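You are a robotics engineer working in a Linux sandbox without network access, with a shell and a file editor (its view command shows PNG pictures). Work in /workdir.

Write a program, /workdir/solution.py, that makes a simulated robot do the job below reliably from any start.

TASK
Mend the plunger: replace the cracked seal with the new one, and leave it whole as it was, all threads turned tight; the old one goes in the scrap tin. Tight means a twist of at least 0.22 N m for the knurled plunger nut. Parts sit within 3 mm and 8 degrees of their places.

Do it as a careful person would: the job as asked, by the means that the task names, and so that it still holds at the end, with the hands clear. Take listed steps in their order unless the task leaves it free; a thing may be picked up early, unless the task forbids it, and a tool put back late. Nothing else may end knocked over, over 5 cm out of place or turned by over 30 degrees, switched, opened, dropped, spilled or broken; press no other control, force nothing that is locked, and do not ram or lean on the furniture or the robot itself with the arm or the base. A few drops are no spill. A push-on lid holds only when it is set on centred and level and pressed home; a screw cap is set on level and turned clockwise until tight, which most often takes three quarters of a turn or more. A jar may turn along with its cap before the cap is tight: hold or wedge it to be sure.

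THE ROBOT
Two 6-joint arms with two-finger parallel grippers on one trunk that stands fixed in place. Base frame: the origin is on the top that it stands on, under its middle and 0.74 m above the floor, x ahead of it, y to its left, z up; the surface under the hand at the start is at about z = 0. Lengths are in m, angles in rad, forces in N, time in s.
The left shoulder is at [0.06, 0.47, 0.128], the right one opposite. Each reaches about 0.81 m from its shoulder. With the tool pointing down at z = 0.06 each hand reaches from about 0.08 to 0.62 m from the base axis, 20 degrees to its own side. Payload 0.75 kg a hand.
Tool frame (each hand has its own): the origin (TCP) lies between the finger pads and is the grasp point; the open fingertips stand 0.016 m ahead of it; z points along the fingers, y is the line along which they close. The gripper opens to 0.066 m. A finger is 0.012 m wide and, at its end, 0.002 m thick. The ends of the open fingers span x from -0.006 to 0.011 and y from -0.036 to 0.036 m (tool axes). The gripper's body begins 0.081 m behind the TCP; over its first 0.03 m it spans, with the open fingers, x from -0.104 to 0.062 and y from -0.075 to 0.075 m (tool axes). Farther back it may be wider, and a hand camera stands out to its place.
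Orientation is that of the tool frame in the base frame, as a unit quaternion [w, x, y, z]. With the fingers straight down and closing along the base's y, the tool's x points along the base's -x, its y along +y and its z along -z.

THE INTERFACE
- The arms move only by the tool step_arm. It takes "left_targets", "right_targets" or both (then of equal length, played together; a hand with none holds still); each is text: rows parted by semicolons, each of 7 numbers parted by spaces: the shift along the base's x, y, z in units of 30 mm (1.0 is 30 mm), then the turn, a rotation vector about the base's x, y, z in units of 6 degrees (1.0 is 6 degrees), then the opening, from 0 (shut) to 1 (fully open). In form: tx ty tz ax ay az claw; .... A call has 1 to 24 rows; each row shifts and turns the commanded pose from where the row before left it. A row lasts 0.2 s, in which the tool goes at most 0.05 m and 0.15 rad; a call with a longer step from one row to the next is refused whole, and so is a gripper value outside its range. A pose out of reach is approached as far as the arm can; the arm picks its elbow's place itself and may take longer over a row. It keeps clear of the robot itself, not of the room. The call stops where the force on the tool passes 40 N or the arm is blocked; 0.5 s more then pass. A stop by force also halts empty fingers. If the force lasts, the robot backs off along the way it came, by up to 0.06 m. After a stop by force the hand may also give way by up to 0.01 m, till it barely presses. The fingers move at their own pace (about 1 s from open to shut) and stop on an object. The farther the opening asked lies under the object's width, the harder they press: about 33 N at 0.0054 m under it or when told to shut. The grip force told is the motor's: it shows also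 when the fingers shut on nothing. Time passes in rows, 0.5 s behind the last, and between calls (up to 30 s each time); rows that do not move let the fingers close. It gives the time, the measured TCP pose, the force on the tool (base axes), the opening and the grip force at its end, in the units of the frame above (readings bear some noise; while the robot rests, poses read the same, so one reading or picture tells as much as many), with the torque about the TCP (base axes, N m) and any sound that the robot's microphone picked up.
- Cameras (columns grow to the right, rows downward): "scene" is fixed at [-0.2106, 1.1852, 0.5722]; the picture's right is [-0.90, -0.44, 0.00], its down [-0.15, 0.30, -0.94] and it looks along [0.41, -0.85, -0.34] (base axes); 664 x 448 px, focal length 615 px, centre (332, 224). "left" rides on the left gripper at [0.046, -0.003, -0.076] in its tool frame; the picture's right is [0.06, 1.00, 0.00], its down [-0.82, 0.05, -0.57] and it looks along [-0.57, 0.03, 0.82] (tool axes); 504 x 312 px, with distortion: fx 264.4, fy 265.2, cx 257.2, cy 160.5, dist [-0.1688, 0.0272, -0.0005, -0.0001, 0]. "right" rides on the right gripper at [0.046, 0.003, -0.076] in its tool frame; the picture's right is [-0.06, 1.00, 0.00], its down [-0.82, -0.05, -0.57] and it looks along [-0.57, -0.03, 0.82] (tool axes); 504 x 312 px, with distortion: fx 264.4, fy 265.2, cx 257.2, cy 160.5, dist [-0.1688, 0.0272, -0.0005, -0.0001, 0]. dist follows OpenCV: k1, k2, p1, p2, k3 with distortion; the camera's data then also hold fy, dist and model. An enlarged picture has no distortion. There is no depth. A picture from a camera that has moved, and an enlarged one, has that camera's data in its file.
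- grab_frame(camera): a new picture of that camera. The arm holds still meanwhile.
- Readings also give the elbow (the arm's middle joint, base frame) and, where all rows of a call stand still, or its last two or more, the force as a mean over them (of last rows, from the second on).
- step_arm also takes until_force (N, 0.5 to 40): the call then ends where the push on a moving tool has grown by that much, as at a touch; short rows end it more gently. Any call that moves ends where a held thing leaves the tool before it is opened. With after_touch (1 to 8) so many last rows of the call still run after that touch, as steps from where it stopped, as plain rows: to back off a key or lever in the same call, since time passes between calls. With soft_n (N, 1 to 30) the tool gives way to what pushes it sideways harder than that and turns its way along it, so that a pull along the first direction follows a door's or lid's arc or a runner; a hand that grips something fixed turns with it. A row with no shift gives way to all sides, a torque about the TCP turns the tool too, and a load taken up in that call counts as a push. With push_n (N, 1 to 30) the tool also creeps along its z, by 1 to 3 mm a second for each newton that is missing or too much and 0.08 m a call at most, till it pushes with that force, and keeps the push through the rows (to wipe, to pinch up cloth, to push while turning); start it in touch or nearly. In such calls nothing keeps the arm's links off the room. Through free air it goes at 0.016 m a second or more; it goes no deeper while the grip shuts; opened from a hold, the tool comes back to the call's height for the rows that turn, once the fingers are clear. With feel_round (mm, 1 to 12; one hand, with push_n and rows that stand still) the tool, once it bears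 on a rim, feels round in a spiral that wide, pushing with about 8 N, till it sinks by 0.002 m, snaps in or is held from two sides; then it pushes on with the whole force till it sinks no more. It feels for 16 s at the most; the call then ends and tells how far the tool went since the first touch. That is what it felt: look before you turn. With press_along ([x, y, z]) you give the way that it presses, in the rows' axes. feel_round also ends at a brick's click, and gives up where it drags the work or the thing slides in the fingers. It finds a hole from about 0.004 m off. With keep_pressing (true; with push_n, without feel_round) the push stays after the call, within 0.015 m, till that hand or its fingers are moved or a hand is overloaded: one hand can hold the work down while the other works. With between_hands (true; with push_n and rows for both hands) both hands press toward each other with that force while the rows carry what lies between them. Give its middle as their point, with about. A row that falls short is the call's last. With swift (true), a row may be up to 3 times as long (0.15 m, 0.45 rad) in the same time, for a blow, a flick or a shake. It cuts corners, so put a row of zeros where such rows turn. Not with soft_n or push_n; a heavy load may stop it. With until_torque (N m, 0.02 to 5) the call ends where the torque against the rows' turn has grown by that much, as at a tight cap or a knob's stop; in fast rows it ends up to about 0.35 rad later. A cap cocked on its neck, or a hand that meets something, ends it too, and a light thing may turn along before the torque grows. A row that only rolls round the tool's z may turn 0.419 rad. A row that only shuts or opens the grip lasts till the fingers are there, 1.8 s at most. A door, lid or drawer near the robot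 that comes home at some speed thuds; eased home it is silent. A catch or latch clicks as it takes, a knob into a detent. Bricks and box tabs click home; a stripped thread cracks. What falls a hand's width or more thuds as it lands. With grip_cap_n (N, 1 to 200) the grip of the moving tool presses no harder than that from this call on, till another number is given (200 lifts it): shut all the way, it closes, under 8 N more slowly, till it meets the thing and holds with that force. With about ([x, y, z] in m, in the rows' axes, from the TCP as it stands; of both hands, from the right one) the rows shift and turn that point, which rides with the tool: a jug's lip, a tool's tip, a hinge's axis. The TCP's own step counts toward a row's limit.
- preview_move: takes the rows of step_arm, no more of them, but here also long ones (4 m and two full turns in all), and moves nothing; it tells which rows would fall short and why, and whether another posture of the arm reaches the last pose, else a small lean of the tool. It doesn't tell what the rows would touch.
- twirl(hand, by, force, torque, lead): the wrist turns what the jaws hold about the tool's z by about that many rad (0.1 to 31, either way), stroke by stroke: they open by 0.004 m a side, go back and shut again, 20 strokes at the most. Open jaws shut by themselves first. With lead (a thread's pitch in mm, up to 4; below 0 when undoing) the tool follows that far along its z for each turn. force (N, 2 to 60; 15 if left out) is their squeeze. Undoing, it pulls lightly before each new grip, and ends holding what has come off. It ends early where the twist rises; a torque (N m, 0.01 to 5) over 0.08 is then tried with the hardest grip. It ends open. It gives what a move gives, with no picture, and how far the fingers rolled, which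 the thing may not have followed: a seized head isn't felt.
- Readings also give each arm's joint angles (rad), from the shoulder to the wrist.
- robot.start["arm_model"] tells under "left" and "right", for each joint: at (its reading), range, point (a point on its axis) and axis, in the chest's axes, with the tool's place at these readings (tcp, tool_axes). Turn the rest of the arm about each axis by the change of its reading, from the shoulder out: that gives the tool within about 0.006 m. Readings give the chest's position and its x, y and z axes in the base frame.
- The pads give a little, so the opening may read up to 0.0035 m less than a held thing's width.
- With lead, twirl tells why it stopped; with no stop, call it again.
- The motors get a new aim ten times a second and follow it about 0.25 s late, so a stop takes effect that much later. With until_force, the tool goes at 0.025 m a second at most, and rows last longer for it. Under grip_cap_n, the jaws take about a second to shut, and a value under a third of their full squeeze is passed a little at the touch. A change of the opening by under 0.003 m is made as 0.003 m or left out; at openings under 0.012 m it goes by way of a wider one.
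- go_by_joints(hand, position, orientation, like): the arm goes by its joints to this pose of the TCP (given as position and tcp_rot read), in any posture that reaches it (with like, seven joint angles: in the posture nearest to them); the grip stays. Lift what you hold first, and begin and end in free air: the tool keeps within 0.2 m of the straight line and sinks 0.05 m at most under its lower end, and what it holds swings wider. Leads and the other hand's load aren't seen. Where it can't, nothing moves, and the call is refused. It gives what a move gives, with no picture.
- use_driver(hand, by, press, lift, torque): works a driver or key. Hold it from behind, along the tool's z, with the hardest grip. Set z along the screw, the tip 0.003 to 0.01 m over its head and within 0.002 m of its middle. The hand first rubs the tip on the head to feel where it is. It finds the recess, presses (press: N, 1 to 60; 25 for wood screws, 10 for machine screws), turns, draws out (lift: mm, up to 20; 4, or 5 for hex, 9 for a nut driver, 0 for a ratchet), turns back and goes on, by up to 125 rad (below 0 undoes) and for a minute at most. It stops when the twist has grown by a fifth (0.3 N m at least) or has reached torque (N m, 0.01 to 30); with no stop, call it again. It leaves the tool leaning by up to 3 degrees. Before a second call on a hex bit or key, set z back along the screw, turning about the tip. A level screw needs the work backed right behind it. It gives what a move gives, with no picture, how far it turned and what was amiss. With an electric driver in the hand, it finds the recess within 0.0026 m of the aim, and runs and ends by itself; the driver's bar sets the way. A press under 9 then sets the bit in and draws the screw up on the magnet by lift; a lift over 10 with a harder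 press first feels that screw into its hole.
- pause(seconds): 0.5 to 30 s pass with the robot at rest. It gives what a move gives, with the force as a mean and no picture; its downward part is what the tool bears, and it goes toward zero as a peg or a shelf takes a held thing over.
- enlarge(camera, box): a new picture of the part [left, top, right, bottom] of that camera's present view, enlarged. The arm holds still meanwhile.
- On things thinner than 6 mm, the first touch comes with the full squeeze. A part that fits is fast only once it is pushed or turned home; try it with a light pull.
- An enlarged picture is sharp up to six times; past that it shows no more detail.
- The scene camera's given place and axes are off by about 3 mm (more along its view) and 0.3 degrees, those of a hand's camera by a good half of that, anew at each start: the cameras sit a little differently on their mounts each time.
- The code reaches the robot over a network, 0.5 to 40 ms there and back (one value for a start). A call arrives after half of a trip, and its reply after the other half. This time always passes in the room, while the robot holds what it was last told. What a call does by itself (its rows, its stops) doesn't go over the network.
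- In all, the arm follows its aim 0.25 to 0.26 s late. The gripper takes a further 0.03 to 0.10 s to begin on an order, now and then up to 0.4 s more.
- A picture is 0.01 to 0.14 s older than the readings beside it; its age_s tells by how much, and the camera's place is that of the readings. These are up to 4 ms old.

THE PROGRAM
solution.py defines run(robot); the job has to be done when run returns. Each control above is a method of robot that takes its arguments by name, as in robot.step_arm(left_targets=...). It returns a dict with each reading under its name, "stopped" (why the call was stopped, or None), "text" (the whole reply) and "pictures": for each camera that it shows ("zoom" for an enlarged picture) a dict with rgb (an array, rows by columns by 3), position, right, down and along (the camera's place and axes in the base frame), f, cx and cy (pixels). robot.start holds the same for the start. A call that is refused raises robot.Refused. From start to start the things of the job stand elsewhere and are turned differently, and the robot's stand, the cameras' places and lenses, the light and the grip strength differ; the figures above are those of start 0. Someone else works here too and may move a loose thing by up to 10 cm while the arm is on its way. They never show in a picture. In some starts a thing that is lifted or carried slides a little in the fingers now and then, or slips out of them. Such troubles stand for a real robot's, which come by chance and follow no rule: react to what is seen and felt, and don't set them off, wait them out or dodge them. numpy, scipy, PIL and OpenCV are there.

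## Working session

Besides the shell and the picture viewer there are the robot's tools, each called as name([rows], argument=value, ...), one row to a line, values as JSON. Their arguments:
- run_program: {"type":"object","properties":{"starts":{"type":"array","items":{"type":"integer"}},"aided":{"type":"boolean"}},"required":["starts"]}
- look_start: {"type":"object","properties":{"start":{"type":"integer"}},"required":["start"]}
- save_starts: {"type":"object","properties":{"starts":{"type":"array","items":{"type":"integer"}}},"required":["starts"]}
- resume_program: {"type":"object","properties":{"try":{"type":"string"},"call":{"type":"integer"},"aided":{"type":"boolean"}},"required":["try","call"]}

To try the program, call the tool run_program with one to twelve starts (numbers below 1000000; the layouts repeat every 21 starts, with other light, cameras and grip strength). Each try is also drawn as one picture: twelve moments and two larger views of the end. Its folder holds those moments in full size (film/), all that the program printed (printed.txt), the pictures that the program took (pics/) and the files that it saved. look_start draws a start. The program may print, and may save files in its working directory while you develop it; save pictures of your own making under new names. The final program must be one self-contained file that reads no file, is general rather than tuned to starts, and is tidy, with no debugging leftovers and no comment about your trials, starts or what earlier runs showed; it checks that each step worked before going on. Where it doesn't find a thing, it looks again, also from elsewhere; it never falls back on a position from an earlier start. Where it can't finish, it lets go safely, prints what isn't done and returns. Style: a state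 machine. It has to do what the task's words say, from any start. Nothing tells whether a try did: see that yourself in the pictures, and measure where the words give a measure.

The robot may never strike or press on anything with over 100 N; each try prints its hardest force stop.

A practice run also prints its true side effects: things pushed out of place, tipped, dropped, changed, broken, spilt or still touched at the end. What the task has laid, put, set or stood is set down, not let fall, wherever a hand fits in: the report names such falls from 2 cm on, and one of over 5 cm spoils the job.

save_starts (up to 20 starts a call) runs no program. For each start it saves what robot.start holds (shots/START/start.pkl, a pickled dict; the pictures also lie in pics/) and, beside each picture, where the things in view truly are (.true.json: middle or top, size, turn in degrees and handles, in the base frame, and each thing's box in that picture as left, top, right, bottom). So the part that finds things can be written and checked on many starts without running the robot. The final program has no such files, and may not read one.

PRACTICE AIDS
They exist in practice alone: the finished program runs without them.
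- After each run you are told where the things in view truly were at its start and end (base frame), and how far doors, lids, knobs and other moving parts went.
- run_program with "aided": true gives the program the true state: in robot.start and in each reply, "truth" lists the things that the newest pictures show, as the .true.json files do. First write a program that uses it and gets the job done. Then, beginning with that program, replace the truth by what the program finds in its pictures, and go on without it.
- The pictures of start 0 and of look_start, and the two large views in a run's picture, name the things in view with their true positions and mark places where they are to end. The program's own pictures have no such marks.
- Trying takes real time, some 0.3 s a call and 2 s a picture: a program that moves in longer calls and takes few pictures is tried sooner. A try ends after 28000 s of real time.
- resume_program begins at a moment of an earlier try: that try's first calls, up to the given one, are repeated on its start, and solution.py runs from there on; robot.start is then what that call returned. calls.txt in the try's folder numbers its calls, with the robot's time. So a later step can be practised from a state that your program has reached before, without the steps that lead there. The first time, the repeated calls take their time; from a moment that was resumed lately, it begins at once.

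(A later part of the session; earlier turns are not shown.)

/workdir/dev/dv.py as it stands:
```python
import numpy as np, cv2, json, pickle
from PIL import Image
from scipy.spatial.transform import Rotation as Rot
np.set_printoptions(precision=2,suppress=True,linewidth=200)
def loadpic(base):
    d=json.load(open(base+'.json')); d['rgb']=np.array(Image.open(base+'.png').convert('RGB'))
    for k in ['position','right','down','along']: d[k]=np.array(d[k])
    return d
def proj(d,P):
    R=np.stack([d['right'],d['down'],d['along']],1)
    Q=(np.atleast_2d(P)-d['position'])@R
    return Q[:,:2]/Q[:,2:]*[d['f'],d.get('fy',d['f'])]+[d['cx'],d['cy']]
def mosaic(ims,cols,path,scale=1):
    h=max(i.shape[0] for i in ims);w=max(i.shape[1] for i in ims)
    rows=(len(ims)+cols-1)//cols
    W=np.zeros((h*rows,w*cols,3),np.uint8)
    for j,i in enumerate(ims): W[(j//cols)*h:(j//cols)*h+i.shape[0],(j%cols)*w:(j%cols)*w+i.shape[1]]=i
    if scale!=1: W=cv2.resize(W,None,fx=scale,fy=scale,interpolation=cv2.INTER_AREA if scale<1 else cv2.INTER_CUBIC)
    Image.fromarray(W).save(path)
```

```bash
cd /workdir; cat > dev/geo.py <<'EOF'
import cv2
import numpy as np
from scipy.spatial.transform import Rotation

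MM = 0.001
DEG = np.pi / 180
UP = np.array([0.0, 0.0, 1.0])


# ---------------------------------------------------------------- frames

def rot(vector):
    return cv2.Rodrigues(np.asarray(vector, float))[0]


def rotvec(matrix):
    return Rotation.from_matrix(matrix).as_rotvec()


def frame(position=(0, 0, 0), rotation=np.eye(3)):
    pose = np.eye(4)
    pose[:3, :3] = rotation
    pose[:3, 3] = position
    return pose


def inv(pose):
    return frame(-pose[:3, :3].T @ pose[:3, 3], pose[:3, :3].T)


def apply(pose, points):
    return np.asarray(points, float) @ pose[:3, :3].T + pose[:3, 3]


def unit(vector):
    vector = np.asarray(vector, float)
    return vector / (np.linalg.norm(vector, axis=-1, keepdims=True) + 1e-12)


def swing(start, end):
    """The shortest rotation that takes one direction to another."""
    axis = np.cross(unit(start), unit(end))
    return rot(unit(axis) * np.arctan2(np.linalg.norm(axis), unit(start) @ unit(end)))


def angle(first, second):
    return float(np.arccos(np.clip(unit(first) @ unit(second), -1, 1)))


def fingers_down(yaw=0.0):
    return rot(UP * yaw) @ np.diag([-1.0, 1.0, -1.0])
EOF
cat > dev/vis.py <<'EOF'
# ---------------------------------------------------------------- shapes

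class Shape:
    """Edges and solids of a thing in its own frame (given in mm; z up from its foot)."""

    def __init__(self, rings=(), circles=(), sides=(), lines=()):
        self.rings = np.array(rings, float).reshape(-1, 4) * MM
        self.circles = np.array(circles, float).reshape(-1, 2) * MM
        self.sides = np.array(sides, float).reshape(-1, 3) * MM
        self.lines = np.array(lines, float).reshape(-1, 2, 3) * MM

    def plus(self, other, height):
        both = Shape()
        both.rings = np.vstack([self.rings, other.rings + [0, 0, height, height]])
        both.circles = np.vstack([self.circles, other.circles + [0, height]])
        both.sides = np.vstack([self.sides, other.sides + [0, height, height]])
        both.lines = np.vstack([self.lines, other.lines + [0, 0, height]])
        return both

    def edges(self, eye):
        """Points on the edges, their tangents and the number of the edge that each lies on."""
        points, tangents = [], []
        for radius, z in self.circles:
            a = np.linspace(0, 2 * np.pi, int(16 + radius * 2000), endpoint=False)
            points.append(np.c_[radius * np.cos(a), radius * np.sin(a), np.full(len(a), z)])
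            tangents.append(np.c_[-np.sin(a), np.cos(a), 0 * a])
        lines = list(self.lines)
        reach, bearing = np.hypot(eye[0], eye[1]), np.arctan2(eye[1], eye[0])
        for radius, low, high in self.sides:
            if reach > radius * 1.15:
                for a in bearing + np.array([-1, 1]) * np.arccos(radius / reach):
                    x, y = radius * np.cos(a), radius * np.sin(a)
                    lines.append(np.array([[x, y, low], [x, y, high]]))
        for start, end in lines:
            count = int(np.clip(np.linalg.norm(end - start) / 0.0025, 3, 40))
            points.append(start + np.outer((np.arange(count) + 0.5) / count, end - start))
            tangents.append(np.tile(unit(end - start), (count, 1)))
        numbers = np.repeat(np.arange(len(points)), [len(p) for p in points])
        return np.vstack(points), np.vstack(tangents), numbers

    def hides(self, points, eye, grow=-0.4 * MM):
        """Which points lie behind the solids (rings: inner and outer radius, foot, top)."""
        ray = eye - points
        rise = np.where(np.abs(ray[:, 2]) < 1e-9, 1e-9, ray[:, 2])
        a = (ray[:, :2] ** 2).sum(1) + 1e-12
        b = (ray[:, :2] * points[:, :2]).sum(1)
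        c = (points[:, :2] ** 2).sum(1)
        hidden = np.zeros(len(points), bool)
        for inner, outer, low, high in self.rings:
            ends = np.stack([low - grow - points[:, 2], high + grow - points[:, 2]]) / rise
            t0, t1 = np.maximum(ends.min(0), 0), np.minimum(ends.max(0), 1)
            nearest = np.clip(-b / a, t0, np.maximum(t0, t1))
            least, first, last = (a * t * t + 2 * b * t + c for t in (nearest, t0, t1))
            hidden |= ((t1 > t0) & (least < (outer + grow) ** 2)
                       & (np.maximum(first, last) > max(inner - grow, 0) ** 2 * (inner > 0)))
        return hidden


def square(half, z, gap):
    ends = half - gap
    return ([[(-ends, s, z), (ends, s, z)] for s in (-half, half)]
            + [[(s, -ends, z), (s, ends, z)] for s in (-half, half)])


STAND = Shape(rings=[(0, 23, 16, 34), (0, 16, 34, 48), (0, 22, 48, 56), (0, 7.5, 56, 129)],
              circles=[(22, 56), (22, 48), (7, 129)], sides=[(23, 17, 32), (7.5, 58, 127)],
              lines=square(70, 13.5, 6))
SEAL = Shape(rings=[(8.5, 24.5, 0, 4), (22.5, 25.5, 3, 16)],
             circles=[(25.5, 15.7), (22.7, 15.7), (8.5, 4)], sides=[(25.5, 4, 15)])
SPACER = Shape(rings=[(8.5, 20, 0, 26)], circles=[(20, 25.7), (20, 0.3), (8.5, 26)], sides=[(20, 1, 25)])
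FOLLOWER = Shape(rings=[(8.5, 20, 0, 10), (8.5, 14, 10, 25)],
                 circles=[(20, 9.7), (20, 0.3), (14, 24.7), (8.5, 25)], sides=[(14, 11, 24), (20, 1, 9)])
NUT = Shape(rings=[(8, 17, 0, 16)], circles=[(17, 15.5), (17, 0.5), (8, 14.5)], sides=[(17, 1, 15)])


def finger_edges(gap):
    lines = []
    for side in (-1, 1):
        y = side * gap / 2 / MM
        lines += [[(9.7, y, 16), (0.9, y, 16)], [(0, y, 14.5), (-5.6, y, -16)],
                  [(10.5, y + side * 3, 14.5), (14.5, y + side * 13, -8)]]
    return Shape(lines=lines)


def finger_hull(gap, side):
    corners = np.array([(11, 0, 16.5), (-0.5, 0, 16.5), (11, 3, 16.5), (-0.5, 3, 16.5),
                        (-13, 0, -50), (20, 0, -50), (-13, 30, -45), (19, 30, -40)]) * MM
    return (corners + [0, gap / 2, 0]) * [1, side, 1]


# ---------------------------------------------------------------- pictures

class View:
    """One picture with its lens, and a mask of the pixels that show the room."""

    def __init__(self, picture):
        self.rgb = np.asarray(picture["rgb"])
        self.height, self.width = self.rgb.shape[:2]
        self.focal = np.array([picture["f"], picture.get("fy", picture["f"])], float)
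        self.centre = np.array([picture["cx"], picture["cy"]], float) - 0.5
        self.dist = np.array(picture.get("dist", np.zeros(5)), float)
        across, along = unit(picture["right"]), unit(picture["along"])
        down = unit(np.cross(along, across))
        self.pose = frame(picture["position"], np.stack([np.cross(down, along), down, along], 1))
        self.smooth = cv2.GaussianBlur(self.rgb.astype(np.float32), (0, 0), 0.8)
        mix = np.array([[1 / 3, 1 / 3, 1 / 3], [1, -1, 0], [0.5, 0.5, -1]], np.float32)
        self.tones = (np.sqrt(self.smooth + 6) * 20) @ mix.T
        self.free = np.ones((self.height, self.width), np.uint8)

    def pixels(self, points):
        """Pixels of points in the camera's frame."""
        depth = np.maximum(points[..., 2], 1e-3)
        x, y = points[..., 0] / depth, points[..., 1] / depth
        k1, k2, p1, p2, k3 = self.dist
        rr = np.minimum(x * x + y * y, 4.0)
        radial = 1 + rr * (k1 + rr * (k2 + rr * k3))
        bent = np.stack([x * radial + 2 * p1 * x * y + p2 * (rr + 2 * x * x),
                         y * radial + 2 * p2 * x * y + p1 * (rr + 2 * y * y)], -1)
        return bent * self.focal + self.centre

    def sample(self, image, pixels):
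        pixels = np.clip(pixels, -1e4, 1e4).astype(np.float32)
        flat = pixels if pixels.ndim == 3 else pixels[None]
        found = cv2.remap(image, flat, None, cv2.INTER_LINEAR, borderMode=cv2.BORDER_REPLICATE)
        return found if pixels.ndim == 3 else found[0]

    def shows(self, pixels, margin=2):
        u, v = np.rint(np.clip(pixels, -1e4, 1e4)).astype(int).T if pixels.ndim == 2 else \
            np.moveaxis(np.rint(np.clip(pixels, -1e4, 1e4)).astype(int), -1, 0)
        inside = (u >= margin) & (u < self.width - margin) & (v >= margin) & (v < self.height - margin)
        return inside & (self.free[np.clip(v, 0, self.height - 1), np.clip(u, 0, self.width - 1)] > 0)

    def cover(self, corners, margin):
        """Masks the convex body with these corners (camera's frame)."""
        steps = np.linspace(0, 1, 6)[:, None, None, None]
        points = (corners[:, None] * steps + corners[None] * (1 - steps)).reshape(-1, 3)
        hull = cv2.convexHull(np.clip(self.pixels(points), -3000, 3000).astype(np.int32))
        cv2.fillConvexPoly(self.free, hull, 0)
        cv2.polylines(self.free, [hull], True, 0, int(2 * margin + 1))


class Fit:
    """A shape's pose in the camera's frame, fitted to the picture's edges.

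    The pose given is the prior; spread holds its standard deviations: shifts along and
    turns about the shape's own axes, the turns being taken about the pivot.
    """

    def __init__(self, view, shape, pose, spread, reach, pivot=(0, 0, 0), screens=()):
        self.view, self.shape, self.screens = view, shape, screens
        self.prior, self.pivot = pose, np.asarray(pivot, float)
        self.spread = np.asarray(spread, float)
        self.change = np.zeros(6)
        fine = 1.5 + 0.002 * view.focal[0]
        for width in np.geomspace(max(reach, fine), fine, 5):
            self.step(width)
        self.pose = self.moved(self.change)

    def moved(self, change):
        turn = rot(change[3:])
        return self.prior @ frame(change[:3] + self.pivot - turn @ self.pivot, turn)

    def step(self, width):
        view, pose = self.view, self.moved(self.change)
        points, pixels, normals, numbers = outline(view, self.shape, pose, self.screens)
        self.count, self.support, self.doubt = len(points), 0.0, self.spread
        if len(points) < 8:
            return
        offsets, strength = edge_peaks(view, pixels, normals, width * 1.6)
        rows, start = np.arange(len(points)), self.change.copy()

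        def across(change):
            return ((view.pixels(apply(self.moved(change), points)) - pixels) * normals).sum(1)

        slopes = np.stack([across(start + e * 1e-5) for e in np.eye(6)], 1) / 1e-5 * self.spread
        for sigma in width * np.array([0.8, 0.6, 0.45, 0.35]):
            gaps = offsets - (slopes @ ((self.change - start) / self.spread))[:, None]
            likely = strength * np.exp(-0.5 * (gaps / sigma) ** 2)
            best = likely.argmax(1)
            weight = likely[rows, best] / (likely.sum(1) + 0.15) / (2.5 * sigma) ** 2
            normal = (slopes.T * weight) @ slopes + np.eye(6)
            pull = slopes.T @ (weight * gaps[rows, best]) - self.change / self.spread
            self.change = self.change + np.linalg.solve(normal, pull) * self.spread
        self.found = (np.abs(gaps[rows, best]) < 2 * sigma) & (strength[rows, best] > 0.15)
        self.support = float(self.found.mean())
        self.doubt = np.sqrt(np.diag(np.linalg.inv(normal))) * self.spread
        self.marks = pixels, normals, gaps[rows, best], numbers


def outline(view, shape, pose, screens=()):
    """The visible edge points of a shape at a pose, with their pixels and normals."""
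    eye = inv(pose)[:3, 3]
    points, tangents, numbers = shape.edges(eye)
    placed = apply(pose, points)
    pixels = view.pixels(placed)
    keep = view.shows(pixels) & (placed[:, 2] > 0.01) & ~shape.hides(points, eye)
    for screen, screen_pose in screens:
        back = inv(screen_pose)
        keep &= ~screen.hides(apply(back, placed), back[:3, 3], 1.0 * MM)
    ahead = unit(view.pixels(apply(pose, points[keep] + tangents[keep] * 1e-4)) - pixels[keep])
    return points[keep], pixels[keep], ahead[:, ::-1] * [1, -1], numbers[keep]


def edge_peaks(view, pixels, normals, reach):
    """Along each normal: where the colour changes most (to a part of a pixel) and how much (0 to 1)."""
    steps = np.arange(-int(reach) - 3, int(reach) + 4.0)
    grid = pixels[:, None] + steps[None, :, None] * normals[:, None]
    aside = (normals[:, ::-1] * [1, -1])[:, None] * 1.5
    profile = sum(view.sample(view.tones, grid + k * aside) for k in (-1, 0, 1)) / 3
    change = np.linalg.norm(profile[:, 2:] - profile[:, :-2], axis=2)
    before, here, after = change[:, :-2], change[:, 1:-1], change[:, 2:]
    peak = (here >= before) & (here > after) & view.shows(grid[:, 2:-2], 1)
    nudge = np.clip(0.5 * (before - after) / np.minimum(before - 2 * here + after, -1e-6), -0.5, 0.5)
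    return steps[2:-2] + nudge, peak * here ** 2 / (here ** 2 + 14.0 ** 2)
EOF
cat >> dev/dv.py <<'EOF'
def lib(*names):
    g={}
    for n in names: exec(compile(open(f'/workdir/dev/{n}.py').read(),f'/workdir/dev/{n}.py','exec'),g)
    return g
def draw(view,fits,K=2,gamma=0.7,crop=None):
    im=(255*(view.rgb/255.)**gamma).astype(np.uint8).copy()
    im[view.free==0]=im[view.free==0]//2+np.array([0,0,60],np.uint8)
    im=cv2.resize(im,None,fx=K,fy=K,interpolation=cv2.INTER_CUBIC)
    for f in fits:
        if not hasattr(f,'marks'): continue
        for p,ok in zip(f.marks[0],f.found):
            q=(p+0.5)*K-0.5
            cv2.circle(im,(int(round(q[0]*16)),int(round(q[1]*16))),16,(0,255,0) if ok else (255,0,0),-1,cv2.LINE_AA,4)
    if crop: im=im[crop[1]*K:crop[3]*K,crop[0]*K:crop[2]*K]
    return im
def toolpose(r,h='left'):
    w=r[h+'_tcp_rot']; T=np.eye(4); T[:3,:3]=Rot.from_quat([*w[1:],w[0]]).as_matrix(); T[:3,3]=r[h+'_position']; return T
EOF
cat > /tmp/t1.py <<'EOF'
import sys; sys.path.insert(0,'/workdir/dev')
from dv import *
globals().update(lib('geo','vis'))
out=[];res={'left':[],'right':[]}
for i in range(21):
    s=pickle.load(open(f'shots/{i}/start.pkl','rb'))
    for h in ['left','right']:
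        v=View(s['pictures'][h]); T=inv(v.pose)@toolpose(s,h)
        f=Fit(v,finger_edges(0.066),T,[.003,.003,.003,.002,.002,.002],12)
        per=[round(float(np.median(f.marks[2][f.marks[3]==k])),1) for k in range(6)]
        M=inv(f.pose); res[h].append(np.r_[M[:3,3]*1000,f.change[:3]*1000,per])
        print(i,h,M[:3,3]*1000,f.change[:3]*1000,round(f.support,2),per)
        if i<3:
            for sd in (-1,1): v.cover(apply(f.pose,finger_hull(0.066,sd)),2)
            out.append(draw(v,[f],K=1))
for h in res: print(h,np.mean(res[h],0),np.std(res[h],0))
mosaic(out,3,'/tmp/a.png')
EOF
python3 /tmp/t1.py | sed 's/  */ /g' | tail -22
```

```text
11 left [ 48.69 -2.82 -75.16] [-2.5 -0.03 -0.7 ] 1.0 [0.9, -0.2, -0.1, 0.1, 0.1, -0.6]
11 right [ 48.28 2.77 -73.54] [-1.45 0.71 -2.04] 0.98 [-0.1, -0.1, 0.3, -0.5, 0.1, -0.0]
12 left [ 46.97 -1.95 -74.83] [-0.47 -1.5 -0.94] 1.0 [0.6, 0.0, -0.0, 0.2, 0.1, -0.4]
12 right [ 48.48 1.34 -75.26] [-1.35 2. -0.1 ] 1.0 [0.2, -0.1, 0.2, -0.2, 0.1, -0.1]
13 left [ 45.19 -4.09 -72.63] [ 1.25 1.05 -3.23] 0.96 [0.0, -0.2, -0.1, 0.8, 0.1, -0.3]
13 right [ 48.38 1.77 -74.44] [-1.95 1.56 -1.13] 1.0 [-0.1, -0.1, 0.4, -0.5, 0.0, -0.1]
14 left [ 47.71 -3.42 -73.8 ] [-1.27 0.28 -2.15] 0.98 [0.4, -0.1, -0.4, 0.6, 0.1, -0.4]
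14 right [ 47.84 2.64 -75.3 ] [-1.22 0.63 -0.48] 0.98 [-0.1, -0.1, 0.5, -0.6, 0.0, 0.3]
15 left [ 46.91 -3.41 -74.1 ] [-0.27 0.59 -1.98] 1.0 [0.3, 0.0, 0.2, 0.1, 0.0, 0.0]
15 right [ 47.94 2.5 -75.37] [-2.21 0.33 -0.2 ] 1.0 [0.0, 0.0, 0.2, -0.5, 0.0, 0.1]
16 left [ 47.3 -1.96 -76.65] [-0.95 -1.13 0.79] 1.0 [0.4, -0.0, 0.0, -0.3, 0.0, -0.1]
16 right [ 47.93 4.01 -73.43] [-0.75 -0.2 -2.15] 0.98 [-0.1, -0.1, 0.1, -1.3, 0.1, -0.1]
17 left [ 49.26 -3.3 -77.42] [-2.47 0.21 1.65] 1.0 [0.7, -0.2, 0.2, -0.2, -0.0, -0.1]
17 right [ 48.17 2.95 -72.75] [-2.13 0.58 -2.92] 1.0 [-0.3, -0.2, 0.6, -0.6, 0.1, 0.2]
18 left [ 47.65 -0.13 -75.61] [-1.21 -2.52 0.15] 1.0 [0.5, -0.1, -0.2, -0.1, 0.1, -0.4]
18 right [ 47.81 1.77 -76.43] [-0.43 0.92 0.79] 1.0 [0.3, -0.0, 0.1, -0.3, 0.1, -0.1]
19 left [ 46.7 -1.93 -73.5 ] [-0.62 -1. -2.37] 0.96 [1.7, -0.2, 0.2, -0.0, 0.1, -0.1]
19 right [ 46.42 2.23 -76.2 ] [0.81 0.52 0.54] 0.98 [-0.1, -0.0, 0.3, -0.3, -0.0, 0.4]
20 left [ 47.61 -5.39 -76.82] [-1.07 2.92 0.86] 1.0 [0.6, 0.0, 0.2, -0.1, 0.0, 0.0]
20 right [ 48.91 3.16 -77.14] [-3.12 -0.65 1.39] 1.0 [0.2, 0.0, -0.1, -0.4, 0.0, -0.3]
left [ 47.87 -2.74 -75.32 -1.47 -0.07 -0.49 0.61 -0.1 0.01 0. 0.06 -0.22] [1.43 1.16 1.94 1.48 1.21 1.91 0.34 0.08 0.17 0.32 0.05 0.2 ]
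right [ 48.06 2.94 -75.06 -1.53 -0.06 -0.52 0.03 -0.06 0.19 -0.5 0.06 -0.02] [1.28 0.96 1.54 1.45 1.27 1.57 0.24 0.07 0.18 0.27 0.06 0.19]
```

View /tmp/a.png

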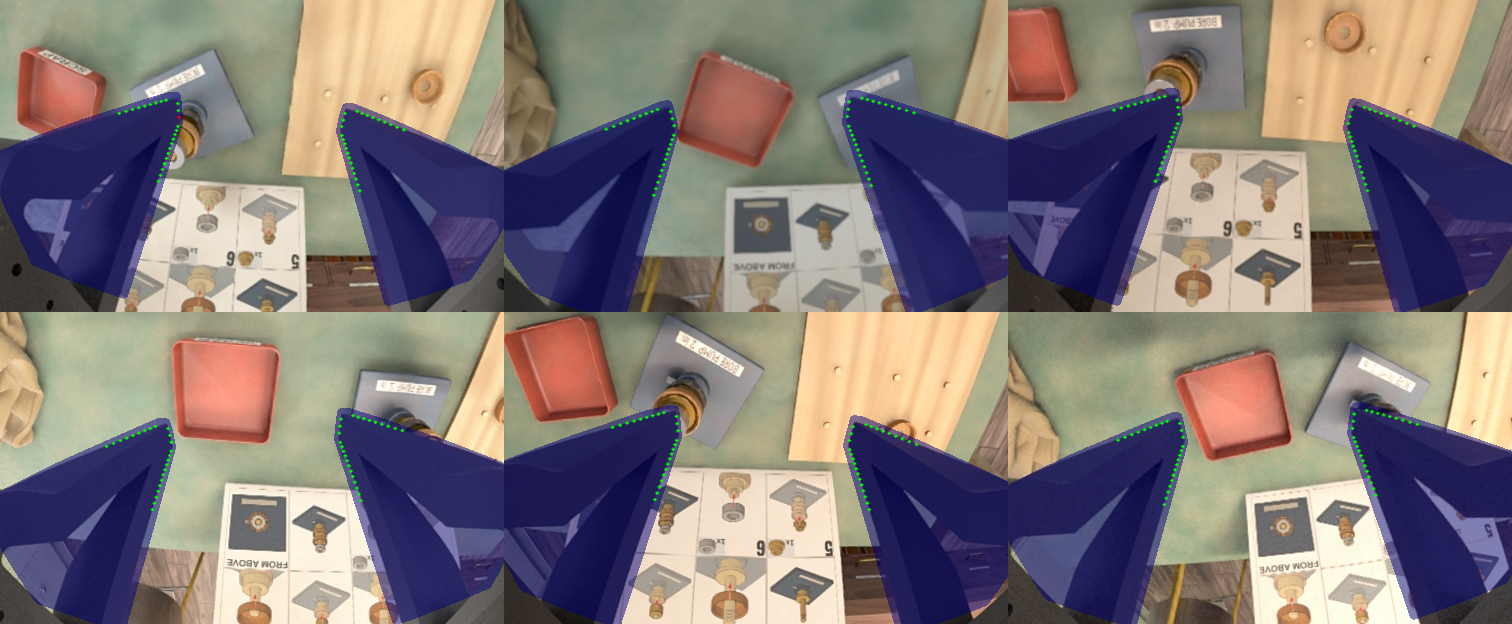

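```bash
cd /workdir; python3 - <<'EOF'
s=open('dev/vis.py').read()
s=s.replace("""[[(9.7, y, 16), (0.9, y, 16)], [(0, y, 14.5), (-5.6, y, -16)],
                  [(10.5, y + side * 3, 14.5), (14.5, y + side * 13, -8)]]""","""[[(8.2, y, 15.5), (-0.6, y, 15.5)], [(-1.5, y, 14), (-7.1, y, -16.5)],
                  [(9, y + side * 3, 14), (13, y + side * 13, -8.5)]]""")
s=s.replace("""[(11, 0, 16.5), (-0.5, 0, 16.5), (11, 3, 16.5), (-0.5, 3, 16.5),
                        (-13, 0, -50), (20, 0, -50), (-13, 30, -45), (19, 30, -40)]""","""[(9, 0, 15.5), (-1.5, 0, 15.5), (9, 2.5, 15.5), (-1.5, 2.5, 15.5),
                        (-14, 0, -55), (18, 0, -55), (-14, 60, -55), (18, 32, -41), (18, 60, -55)]""")
s+='''

def slide(view, shape, pose, reach, screens=()):
    """Turns a pose about the camera so that its edges lie best on the picture's, within reach pixels."""
    _, pixels, normals, _ = outline(view, shape, pose, screens)
    if len(pixels) < 8:
        return pose
    span = np.arange(-reach, reach + 1.0, max(1.0, reach / 20))
    shifts = np.stack(np.meshgrid(span, span), -1).reshape(-1, 2)
    spots = pixels[None] + shifts[:, None]
    change = np.linalg.norm(view.sample(view.tones, spots + 1.5 * normals)
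                            - view.sample(view.tones, spots - 1.5 * normals), axis=2)
    score = (change ** 2 / (change ** 2 + 20.0 ** 2) * view.shows(spots)).mean(1)
    middle = np.median(pixels, axis=0)
    before, after = (np.r_[(middle + s - view.centre) / view.focal, 1] for s in (0, shifts[score.argmax()]))
    return frame(rotation=swing(before, after)) @ pose
'''
open('dev/vis.py','w').write(s)
EOF
cat > /tmp/t2.py <<'EOF'
import sys; sys.path.insert(0,'/workdir/dev')
from dv import *
globals().update(lib('geo','vis'))
import time
FULL=STAND.plus(SEAL,.056).plus(SPACER,.06).plus(SEAL,.086).plus(FOLLOWER,.09).plus(NUT,.115)
L=pickle.load(open('runs/004_start12/log.pkl','rb'))
s=pickle.load(open('shots/12/start.pkl','rb'))
v=View(s['pictures']['left']); f=Fit(v,finger_edges(0.066),inv(v.pose)@toolpose(s),[.003,.003,.003,.002,.002,.002],12); TC=f.pose
W=frame([0.381,0.123,0],rot(UP*-97*DEG))
out=[]
for l in L:
    if l[0]=='move': r=l[1]; continue
    t0=time.time()
    v=View(l[1]['pictures']['left']); T=toolpose(r)
    for sd in (-1,1): v.cover(apply(TC,finger_hull(r['left_finger_gap'],sd)),2)
    P=slide(v,FULL,inv(v.pose)@W,30)
    f=Fit(v,FULL,P,[.01,.01,.01,.06,.06,.06],8,pivot=(0,0,.1))
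    f=Fit(v,FULL,f.pose,[.01,.01,.01,.06,.06,.06],3,pivot=(0,0,.1))
    Tt=W@inv(f.pose)@TC
    print(T[:3,3]*1000,'dp',(Tt[:3,3]-T[:3,3])*1000,'dR',rotvec(Tt[:3,:3]@T[:3,:3].T)/DEG,'sup',round(f.support,2),f.count,'doubt',f.doubt*[1e3,1e3,1e3,57,57,57],round(time.time()-t0,2))
    out.append(draw(v,[f],K=3,crop=(150,0,370,180)))
mosaic([out[i] for i in [0,1,3,7,11,14]],3,'/tmp/a.png')
EOF
python3 /tmp/t2.py | sed 's/  */ /g'
```

```text
[340.1 124.6 249.9] dp [-0.48 0.84 5.55] dR [ 0.5 0.19 -2.49] sup 0.9 521 doubt [0.13 0.28 0.78 0.18 0.15 0.34] 0.13
[378.4 123.8 249.4] dp [-0.38 0.78 5.49] dR [ 0.59 0.12 -2.58] sup 0.8 467 doubt [0.12 0.22 0.87 0.19 0.16 0.43] 0.09
[381.3 121.2 187.3] dp [-0.85 0.57 3.76] dR [ 0.7 0. -2.54] sup 0.9 449 doubt [0.09 0.14 0.49 0.15 0.12 0.36] 0.07
[343.1 120.9 187.1] dp [-2.01 -0.04 3.64] dR [ 0.6 -0.21 -2.47] sup 0.82 514 doubt [0.11 0.24 0.48 0.16 0.12 0.27] 0.09
[377.2 124.1 198.9] dp [-1.11 0.4 4.46] dR [ 0.7 0.02 -2.71] sup 0.85 453 doubt [0.1 0.17 0.56 0.16 0.13 0.37] 0.07
[380.6 160.7 188.5] dp [-0.49 0.94 2.13] dR [ 0.52 -0.07 -2.38] sup 0.84 437 doubt [0.12 0.16 0.54 0.18 0.13 0.46] 0.07
[380. 126.1 199.3] dp [-0.92 0.77 4.35] dR [ 0.68 0.09 -2.63] sup 0.87 450 doubt [0.09 0.16 0.56 0.16 0.13 0.37] 0.08
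[381.4 124.2 178.6] dp [-0.79 0.54 3.69] dR [ 0.67 0.03 -2.54] sup 0.89 434 doubt [0.08 0.14 0.45 0.16 0.12 0.36] 0.07
[377.9 123.5 166.9] dp [-0.46 0.8 2.4 ] dR [ 0.62 -0.11 -2.73] sup 0.87 432 doubt [0.08 0.14 0.4 0.17 0.11 0.37] 0.07
[379. 121.5 171.3] dp [-0.62 0.53 3.11] dR [ 0.55 -0.03 -2.74] sup 0.91 436 doubt [0.08 0.14 0.41 0.16 0.11 0.35] 0.07
[378.8 123.9 167.1] dp [-0.67 0.71 2.89] dR [ 0.61 0.08 -2.62] sup 0.88 431 doubt [0.08 0.14 0.4 0.16 0.11 0.37] 0.08
[379.1 123.3 194.7] dp [-0.11 1.36 2.64] dR [ 0.37 0.13 -2.4 ] sup 0.84 460 doubt [0.13 0.12 0.51 0.13 0.13 0.31] 0.07
[380. 123.4 195. ] dp [-0.59 1.17 3.35] dR [ 0.43 0.13 -2.28] sup 0.88 452 doubt [0.1 0.15 0.54 0.15 0.12 0.34] 0.07
[379.9 123.4 195. ] dp [-1.08 0.25 4. ] dR [ 0.65 -0.02 -2.5 ] sup 0.87 451 doubt [0.12 0.14 0.51 0.14 0.13 0.31] 0.07
[379. 124.7 197.7] dp [-0. 0.82 1.6 ] dR [ 0.9 0.09 -2.03] sup 0.8 445 doubt [0.17 0.11 0.56 0.13 0.16 0.36] 0.07
[379.4 121.6 196.3] dp [-0.94 0.33 4.06] dR [ 0.6 0.02 -2.63] sup 0.9 449 doubt [0.1 0.16 0.54 0.15 0.13 0.37] 0.08
[379.1 122. 196.2] dp [-0.79 0.38 4. ] dR [ 0.6 0.05 -2.69] sup 0.88 431 doubt [0.1 0.16 0.56 0.18 0.13 0.48] 0.07
[379.2 121.9 196.1] dp [-0.01 0.61 4.49] dR [ 0.51 0.51 -2.44] sup 0.88 404 doubt [0.09 0.16 0.62 0.27 0.13 0.46] 0.06
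[379.1 122.2 196. ] dp [-1.18 0.56 4.52] dR [ 0.65 0.06 -2.54] sup 0.89 449 doubt [0.1 0.16 0.54 0.16 0.13 0.37] 0.08
```

View /tmp/a.png

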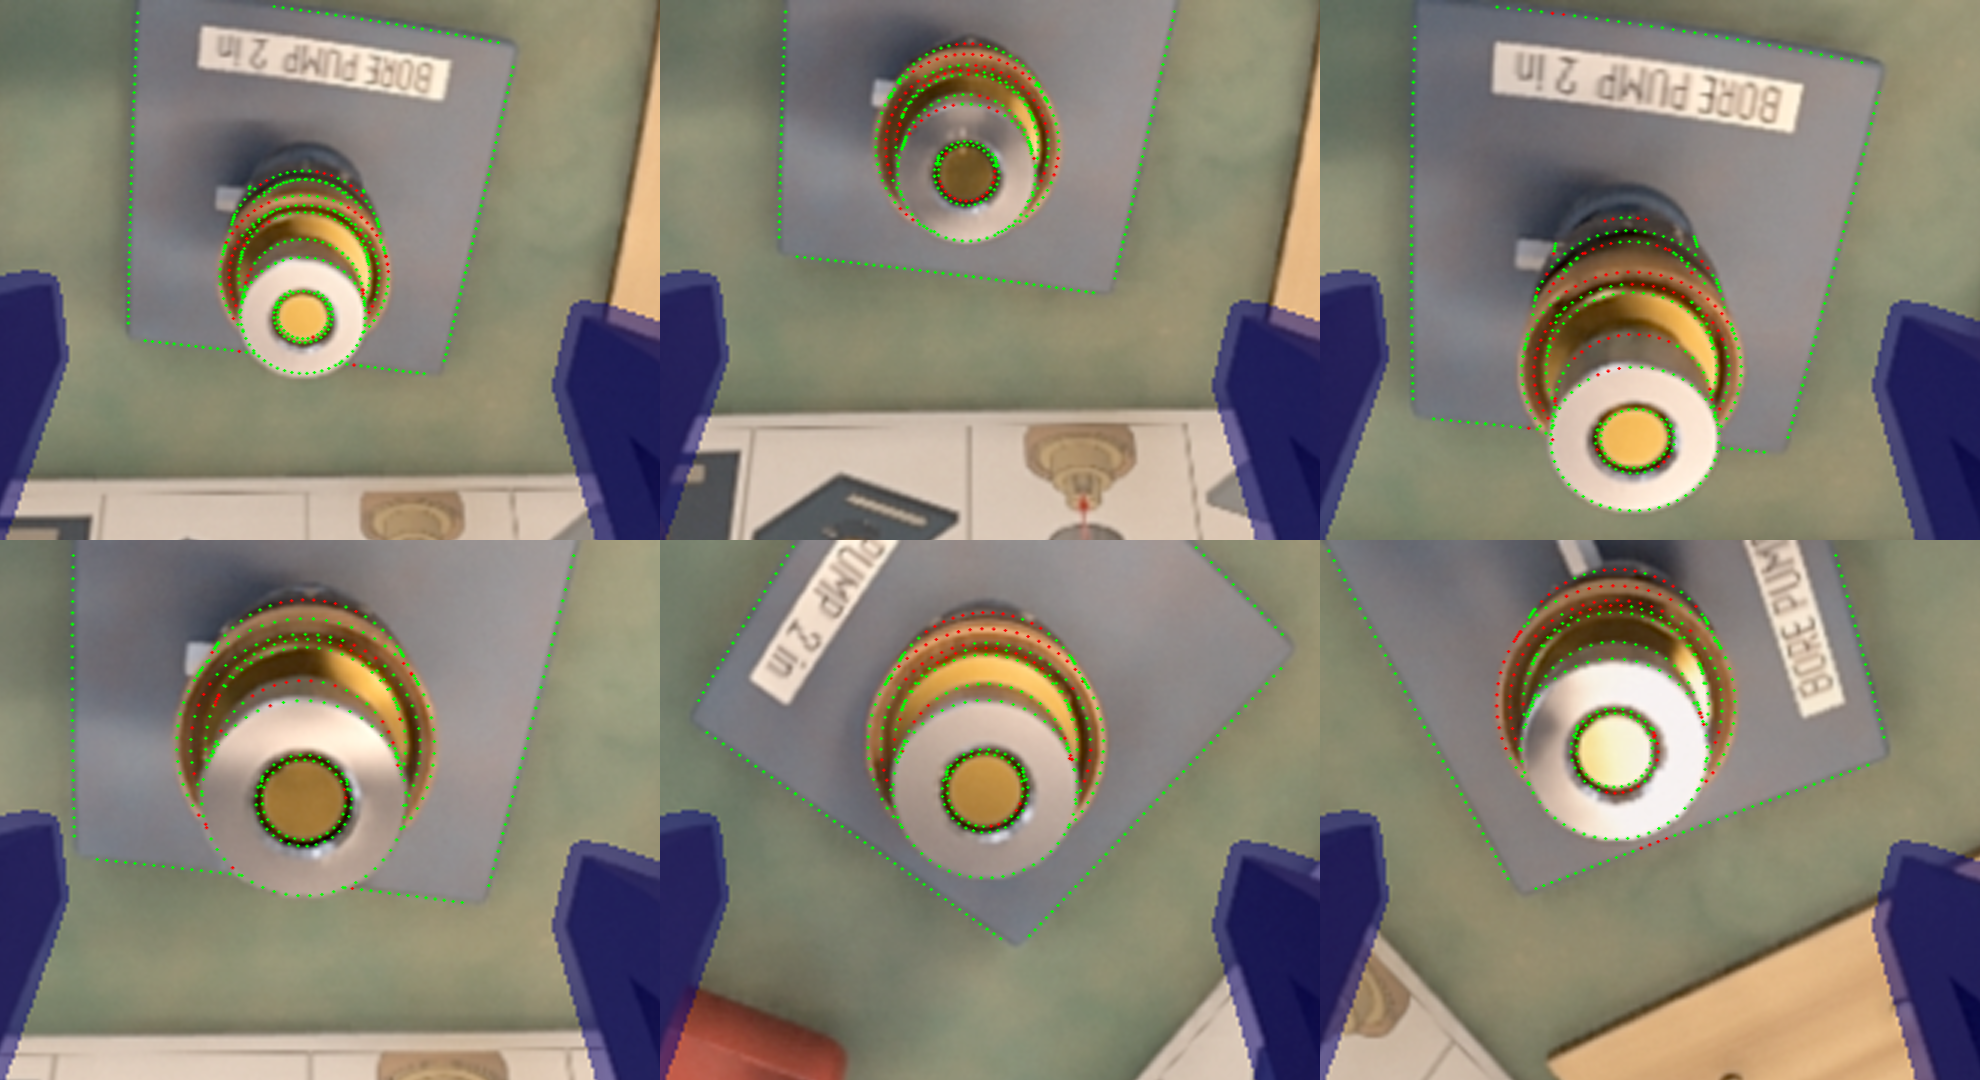

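```bash
cd /workdir; cat > /tmp/t3.py <<'EOF'
import sys; sys.path.insert(0,'/workdir/dev')
from dv import *
globals().update(lib('geo','vis'))
FULL=STAND.plus(SEAL,.056).plus(SPACER,.06).plus(SEAL,.086).plus(FOLLOWER,.09).plus(NUT,.115)
for i in range(21):
    s=pickle.load(open(f'shots/{i}/start.pkl','rb'))
    t=json.load(open(f'shots/{i}/pics/000_scene.true.json'))['things'][0]
    W=frame([*t['centre'][:2],0],rot(UP*t['yaw']*DEG))
    v=View(s['pictures']['left']); T=toolpose(s); TC=Fit(v,finger_edges(0.066),inv(v.pose)@T,[.003,.003,.003,.002,.002,.002],12).pose
    for sd in (-1,1): v.cover(apply(TC,finger_hull(0.066,sd)),2)
    P=slide(v,FULL,inv(v.pose)@W,30)
    f=Fit(v,FULL,P,[.01,.01,.01,.06,.06,.06],8,pivot=(0,0,.1))
    f=Fit(v,FULL,f.pose,[.01,.01,.01,.06,.06,.06],3,pivot=(0,0,.1))
    Tt=W@inv(f.pose)@TC
    print(i,'dp',(Tt[:3,3]-T[:3,3])*1000,'dR',rotvec(Tt[:3,:3]@T[:3,:3].T)/DEG,'sup',round(f.support,2),f.count, 'grey',s['pictures']['left']['rgb'].mean((0,1)))
EOF
python3 /tmp/t3.py | sed 's/  */ /g'
```

```text
0 dp [-5.11 2.89 4.19] dR [-0.64 2. 0.19] sup 0.91 334 grey [123.84 111.52 89.29]
1 dp [-2.06 -1.02 5.14] dR [-0.2 -0.66 -0.77] sup 0.84 452 grey [112.86 92.95 71.53]
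2 dp [-1.52 0.22 6.41] dR [ 0.65 -0.5 0.45] sup 0.87 426 grey [131.24 108.65 84.36]
3 dp [ 0.65 -0.41 2.17] dR [ 1.87 -1.37 5.21] sup 0.91 511 grey [98.26 89.61 72.8 ]
4 dp [-2.7 5.22 5.55] dR [-1.49 2.98 -1.3 ] sup 0.92 530 grey [109.82 96.06 76.3 ]
5 dp [-2.15 1.13 3.91] dR [ 0.74 -2.05 2.12] sup 0.85 296 grey [92.55 82.03 63.02]
6 dp [-5.25 -2.46 4.16] dR [-1.07 -0.78 2.83] sup 0.87 532 grey [123.9 109.26 87.18]
7 dp [ 2.28 10.61 5.27] dR [1.93 3.27 1.04] sup 0.89 520 grey [126.93 111.74 85.75]
8 dp [-2.97 14.11 5.06] dR [1.22 2.84 1.93] sup 0.99 277 grey [105.08 88.67 70.16]
9 dp [-3.27 5.74 5.91] dR [-1. 3.16 1.03] sup 0.9 516 grey [126.12 109.36 81.23]
10 dp [-7.06 -6.41 2.93] dR [-2.09 -0.99 1.6 ] sup 0.88 526 grey [116.53 104.15 82.14]
11 dp [0.72 2.83 1.52] dR [ 2.18 -1.03 -1.01] sup 0.84 471 grey [144.34 124.32 102.5 ]
12 dp [-1.58 1.3 5.82] dR [ 0.78 0.15 -2.46] sup 0.86 339 grey [111.79 92.58 72.4 ]
13 dp [-12.56 0.38 2.37] dR [-4.52 0.14 -0.3 ] sup 0.93 361 grey [108.07 91.98 72.56]
14 dp [-4.47 1.8 1.48] dR [ 0.65 -0.88 3.24] sup 0.87 275 grey [103.75 92.69 77.92]
15 dp [ 0.25 -0.18 2.64] dR [ 2.5 -2.44 3.29] sup 0.91 522 grey [140.16 124.91 103.99]
16 dp [-1.8 -0. 7.46] dR [-0.11 1.46 -1.8 ] sup 0.86 324 grey [130.47 111.03 84.84]
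17 dp [-1.23 -8.59 3.86] dR [ 0.19 -4.99 0.69] sup 0.92 463 grey [127.04 110.98 86.35]
18 dp [-3.79 -0.5 3.56] dR [ 0.11 -0.22 -2.8 ] sup 0.91 545 grey [125.8 109.69 87.33]
19 dp [ 9.79 -8.35 14.18] dR [ 2.64 3.83 -1.47] sup 0.85 285 grey [97.65 87.65 71.73]
20 dp [-3.32 1.99 3.65] dR [-0.68 1.38 -2.3 ] sup 0.93 545 grey [118.5 107.29 87.59]
```

```bash
cd /workdir; cat > dev/arm.py <<'EOF'
# ---------------------------------------------------------------- one arm

class Arm:
    """Moves one arm by its readings, and leads each joint across the dead band of its friction."""

    JOINTS = [0, 1, 3, 4, 5, 6]

    def __init__(self, robot, hand):
        self.robot, self.hand = robot, hand
        start, model = robot.start, robot.start["arm_model"][hand]
        chest = frame(start["chest position"], np.array(start["chest axes"]).T)
        self.home = np.array(model["at"])[self.JOINTS]
        self.limits = np.array(model["range"])[self.JOINTS]
        self.axes = unit(np.array(model["axis"])[self.JOINTS] @ chest[:3, :3].T)
        self.points = apply(chest, np.array(model["point"])[self.JOINTS])
        tool = Rotation.from_matrix(np.array(model["tool_axes"]).T).as_matrix()
        self.home_pose = chest @ frame(model["tcp"], tool)
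        self.note(start)
        self.aim = self.q.copy()
        self.band = np.array([[-3, -20, -22, -8, -6, -4], [3, 10, -2, 8, 6, 4]]) * 0.001
        self.lost = np.zeros(6, bool)
        self.opening = 1.0

    def note(self, reply):
        self.reply = reply
        self.q = np.array(reply[self.hand + "_joint angles"])[self.JOINTS]
        self.pose = frame(reply[self.hand + "_position"], self.forward(self.q)[0][:3, :3])
        self.gap = reply[self.hand + "_finger_gap"]

    def forward(self, q):
        """The tool's pose and the Jacobian at these joint angles."""
        pose, axes, points = np.eye(4), [], []
        for axis, point, change in zip(self.axes, self.points, q - self.home):
            axes.append(pose[:3, :3] @ axis)
            points.append(apply(pose, point))
            turn = rot(axis * change)
            pose = pose @ frame(point - turn @ point, turn)
        pose = pose @ self.home_pose
        return pose, np.hstack([np.cross(axes, pose[:3, 3] - np.array(points)), axes]).T

    def solve(self, pose, q):
        """The joint angles near q for a pose, and the distance (m) that is left."""
        for _ in range(30):
            now, jacobian = self.forward(q)
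            miss = np.r_[pose[:3, 3] - now[:3, 3], rotvec(pose[:3, :3] @ now[:3, :3].T)]
            if np.abs(miss).max() < 1e-6:
                break
            step = np.linalg.solve(jacobian.T @ jacobian + 1e-5 * np.eye(6), jacobian.T @ miss)
            q = np.clip(q + step / max(1, np.abs(step).max() / 0.3), *self.limits.T)
        return q, np.linalg.norm(miss * [1, 1, 1, 0.2, 0.2, 0.2])

    def send(self, aims, **options):
        """Plays joint aims as rows, at most 24 of them."""
        rows, before = [], self.forward(self.aim)[0]
        for aim in aims:
            after = self.forward(aim)[0]
            shift, turn = after[:3, 3] - before[:3, 3], rotvec(after[:3, :3] @ before[:3, :3].T)
            count = int(max(np.linalg.norm(shift) / 0.048, np.linalg.norm(turn) / 0.145)) + 1
            row = np.r_[shift / 0.03 / count, turn / (6 * DEG) / count, self.opening]
            rows += [" ".join(f"{value:.5f}" for value in row)] * count
            before = after
        self.aim = np.array(aims[-1])
        for first in range(0, len(rows), 24):
            self.note(self.robot.step_arm(**{self.hand + "_targets": ";".join(rows[first:first + 24])}, **options))
            if self.reply["stopped"]:
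                self.forget()
                break
        return self.reply

    def forget(self):
        """After the robot has set the aim itself: it is placed anew as each joint next moves."""
        self.aim = self.q + self.band.mean(0)
        self.lost[:] = True

    def move(self, goal, pace=0.03, free=True, **options):
        """Goes straight to a pose (as read) at pace m a row; in free air it learns the dead bands."""
        start, was = self.pose, self.q.copy()
        shift, turn = goal[:3, 3] - start[:3, 3], rotvec(goal[:3, :3] @ start[:3, :3].T)
        count = int(max(np.linalg.norm(shift) / pace, np.linalg.norm(turn) / 0.11)) + 1
        origin = self.forward(was)[0][:3, 3]
        q, resting, aim, aims = was, was.copy(), self.aim.copy(), []
        heading = np.zeros(6)
        for part in np.arange(1, count + 1) / count:
            q = self.solve(frame(origin + shift * part, rot(turn * part) @ start[:3, :3]), q)[0]
            driven = np.abs(q - resting) > self.SLACK
            heading = np.where(driven, np.sign(q - resting), heading)
            aim = np.where(driven, q + np.where(heading > 0, self.band[1], self.band[0]), aim)
            resting = np.where(driven, q, resting)
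            aims.append(aim)
        self.send(aims, **options)
        if free and not self.reply["stopped"]:
            self.learn(heading, self.q - was)
        return self.reply

    SLACK = np.array([0.5, 1.2, 1.2, 1.5, 1.2, 4.0]) * 0.001

    def learn(self, heading, moved):
        lag = self.aim - self.q
        for j in np.flatnonzero(heading):
            side = int(heading[j] > 0)
            if abs(moved[j]) > 0.0015 and self.lost[j]:
                self.aim[j] = self.q[j] + self.band[side, j]
                self.lost[j] = False
            else:
                self.band[side, j] = lag[j]
                self.band[1 - side, j] = lag[j] - heading[j] * np.clip(
                    heading[j] * (lag[j] - self.band[1 - side, j]), 0.003, 0.05)
EOF
cat > dev/exp2.py <<'EOF'
import pickle
np.set_printoptions(precision=1,suppress=True,linewidth=200)
def run(robot):
    robot.step_arm(right_targets=';'.join(['-0.1 -1 0 0 0 0 1']*5))
    A=Arm(robot,'left'); log=[]
    S=np.array([t for t in robot.start['truth'] if t['name']=='plunger stand'][0]['centre']); S[2]=0
    rng=np.random.default_rng(0)
    def go(p,n=4,tol=0.3):
        s=''
        for i in range(n):
            r=A.move(frame(p,fingers_down())); e=(A.pose[:3,3]-p)*1000
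            log.append((A.aim.copy(),A.q.copy(),A.band.copy(),r))
            s+=f'{e} '
            if r['stopped']: s+=r['stopped']
            if np.hypot(*e[:2])<tol and abs(e[2])<1: break
        print(s,'|',(A.band[1]-A.band[0])*1000,np.linalg.norm(r['left_contact_force']).round())
    go(S+[0,0,.25]); go(S+[0,0,.18])
    for k in range(14):
        go(S+[0,0,.18]+rng.normal(size=3)*[.002,.002,.002])
    print('vertical')
    go(S+[-0.09,0,.18])
    for z in [.16,.14,.12,.1,.08,.1,.12,.14,.16,.08,.16]: go(S+[-0.09,0,z],1)
    go(np.array([.3,.4,.15]));go(np.array([.3,.4,.1]))
    for k in range(5):
        go(np.array([.3,.4,.1])+rng.normal(size=3)*[.002,.002,.002])
    pickle.dump(log,open('log.pkl','wb'))
EOF
cat dev/geo.py dev/arm.py dev/exp2.py > solution.py
```

```text
(no output)
```

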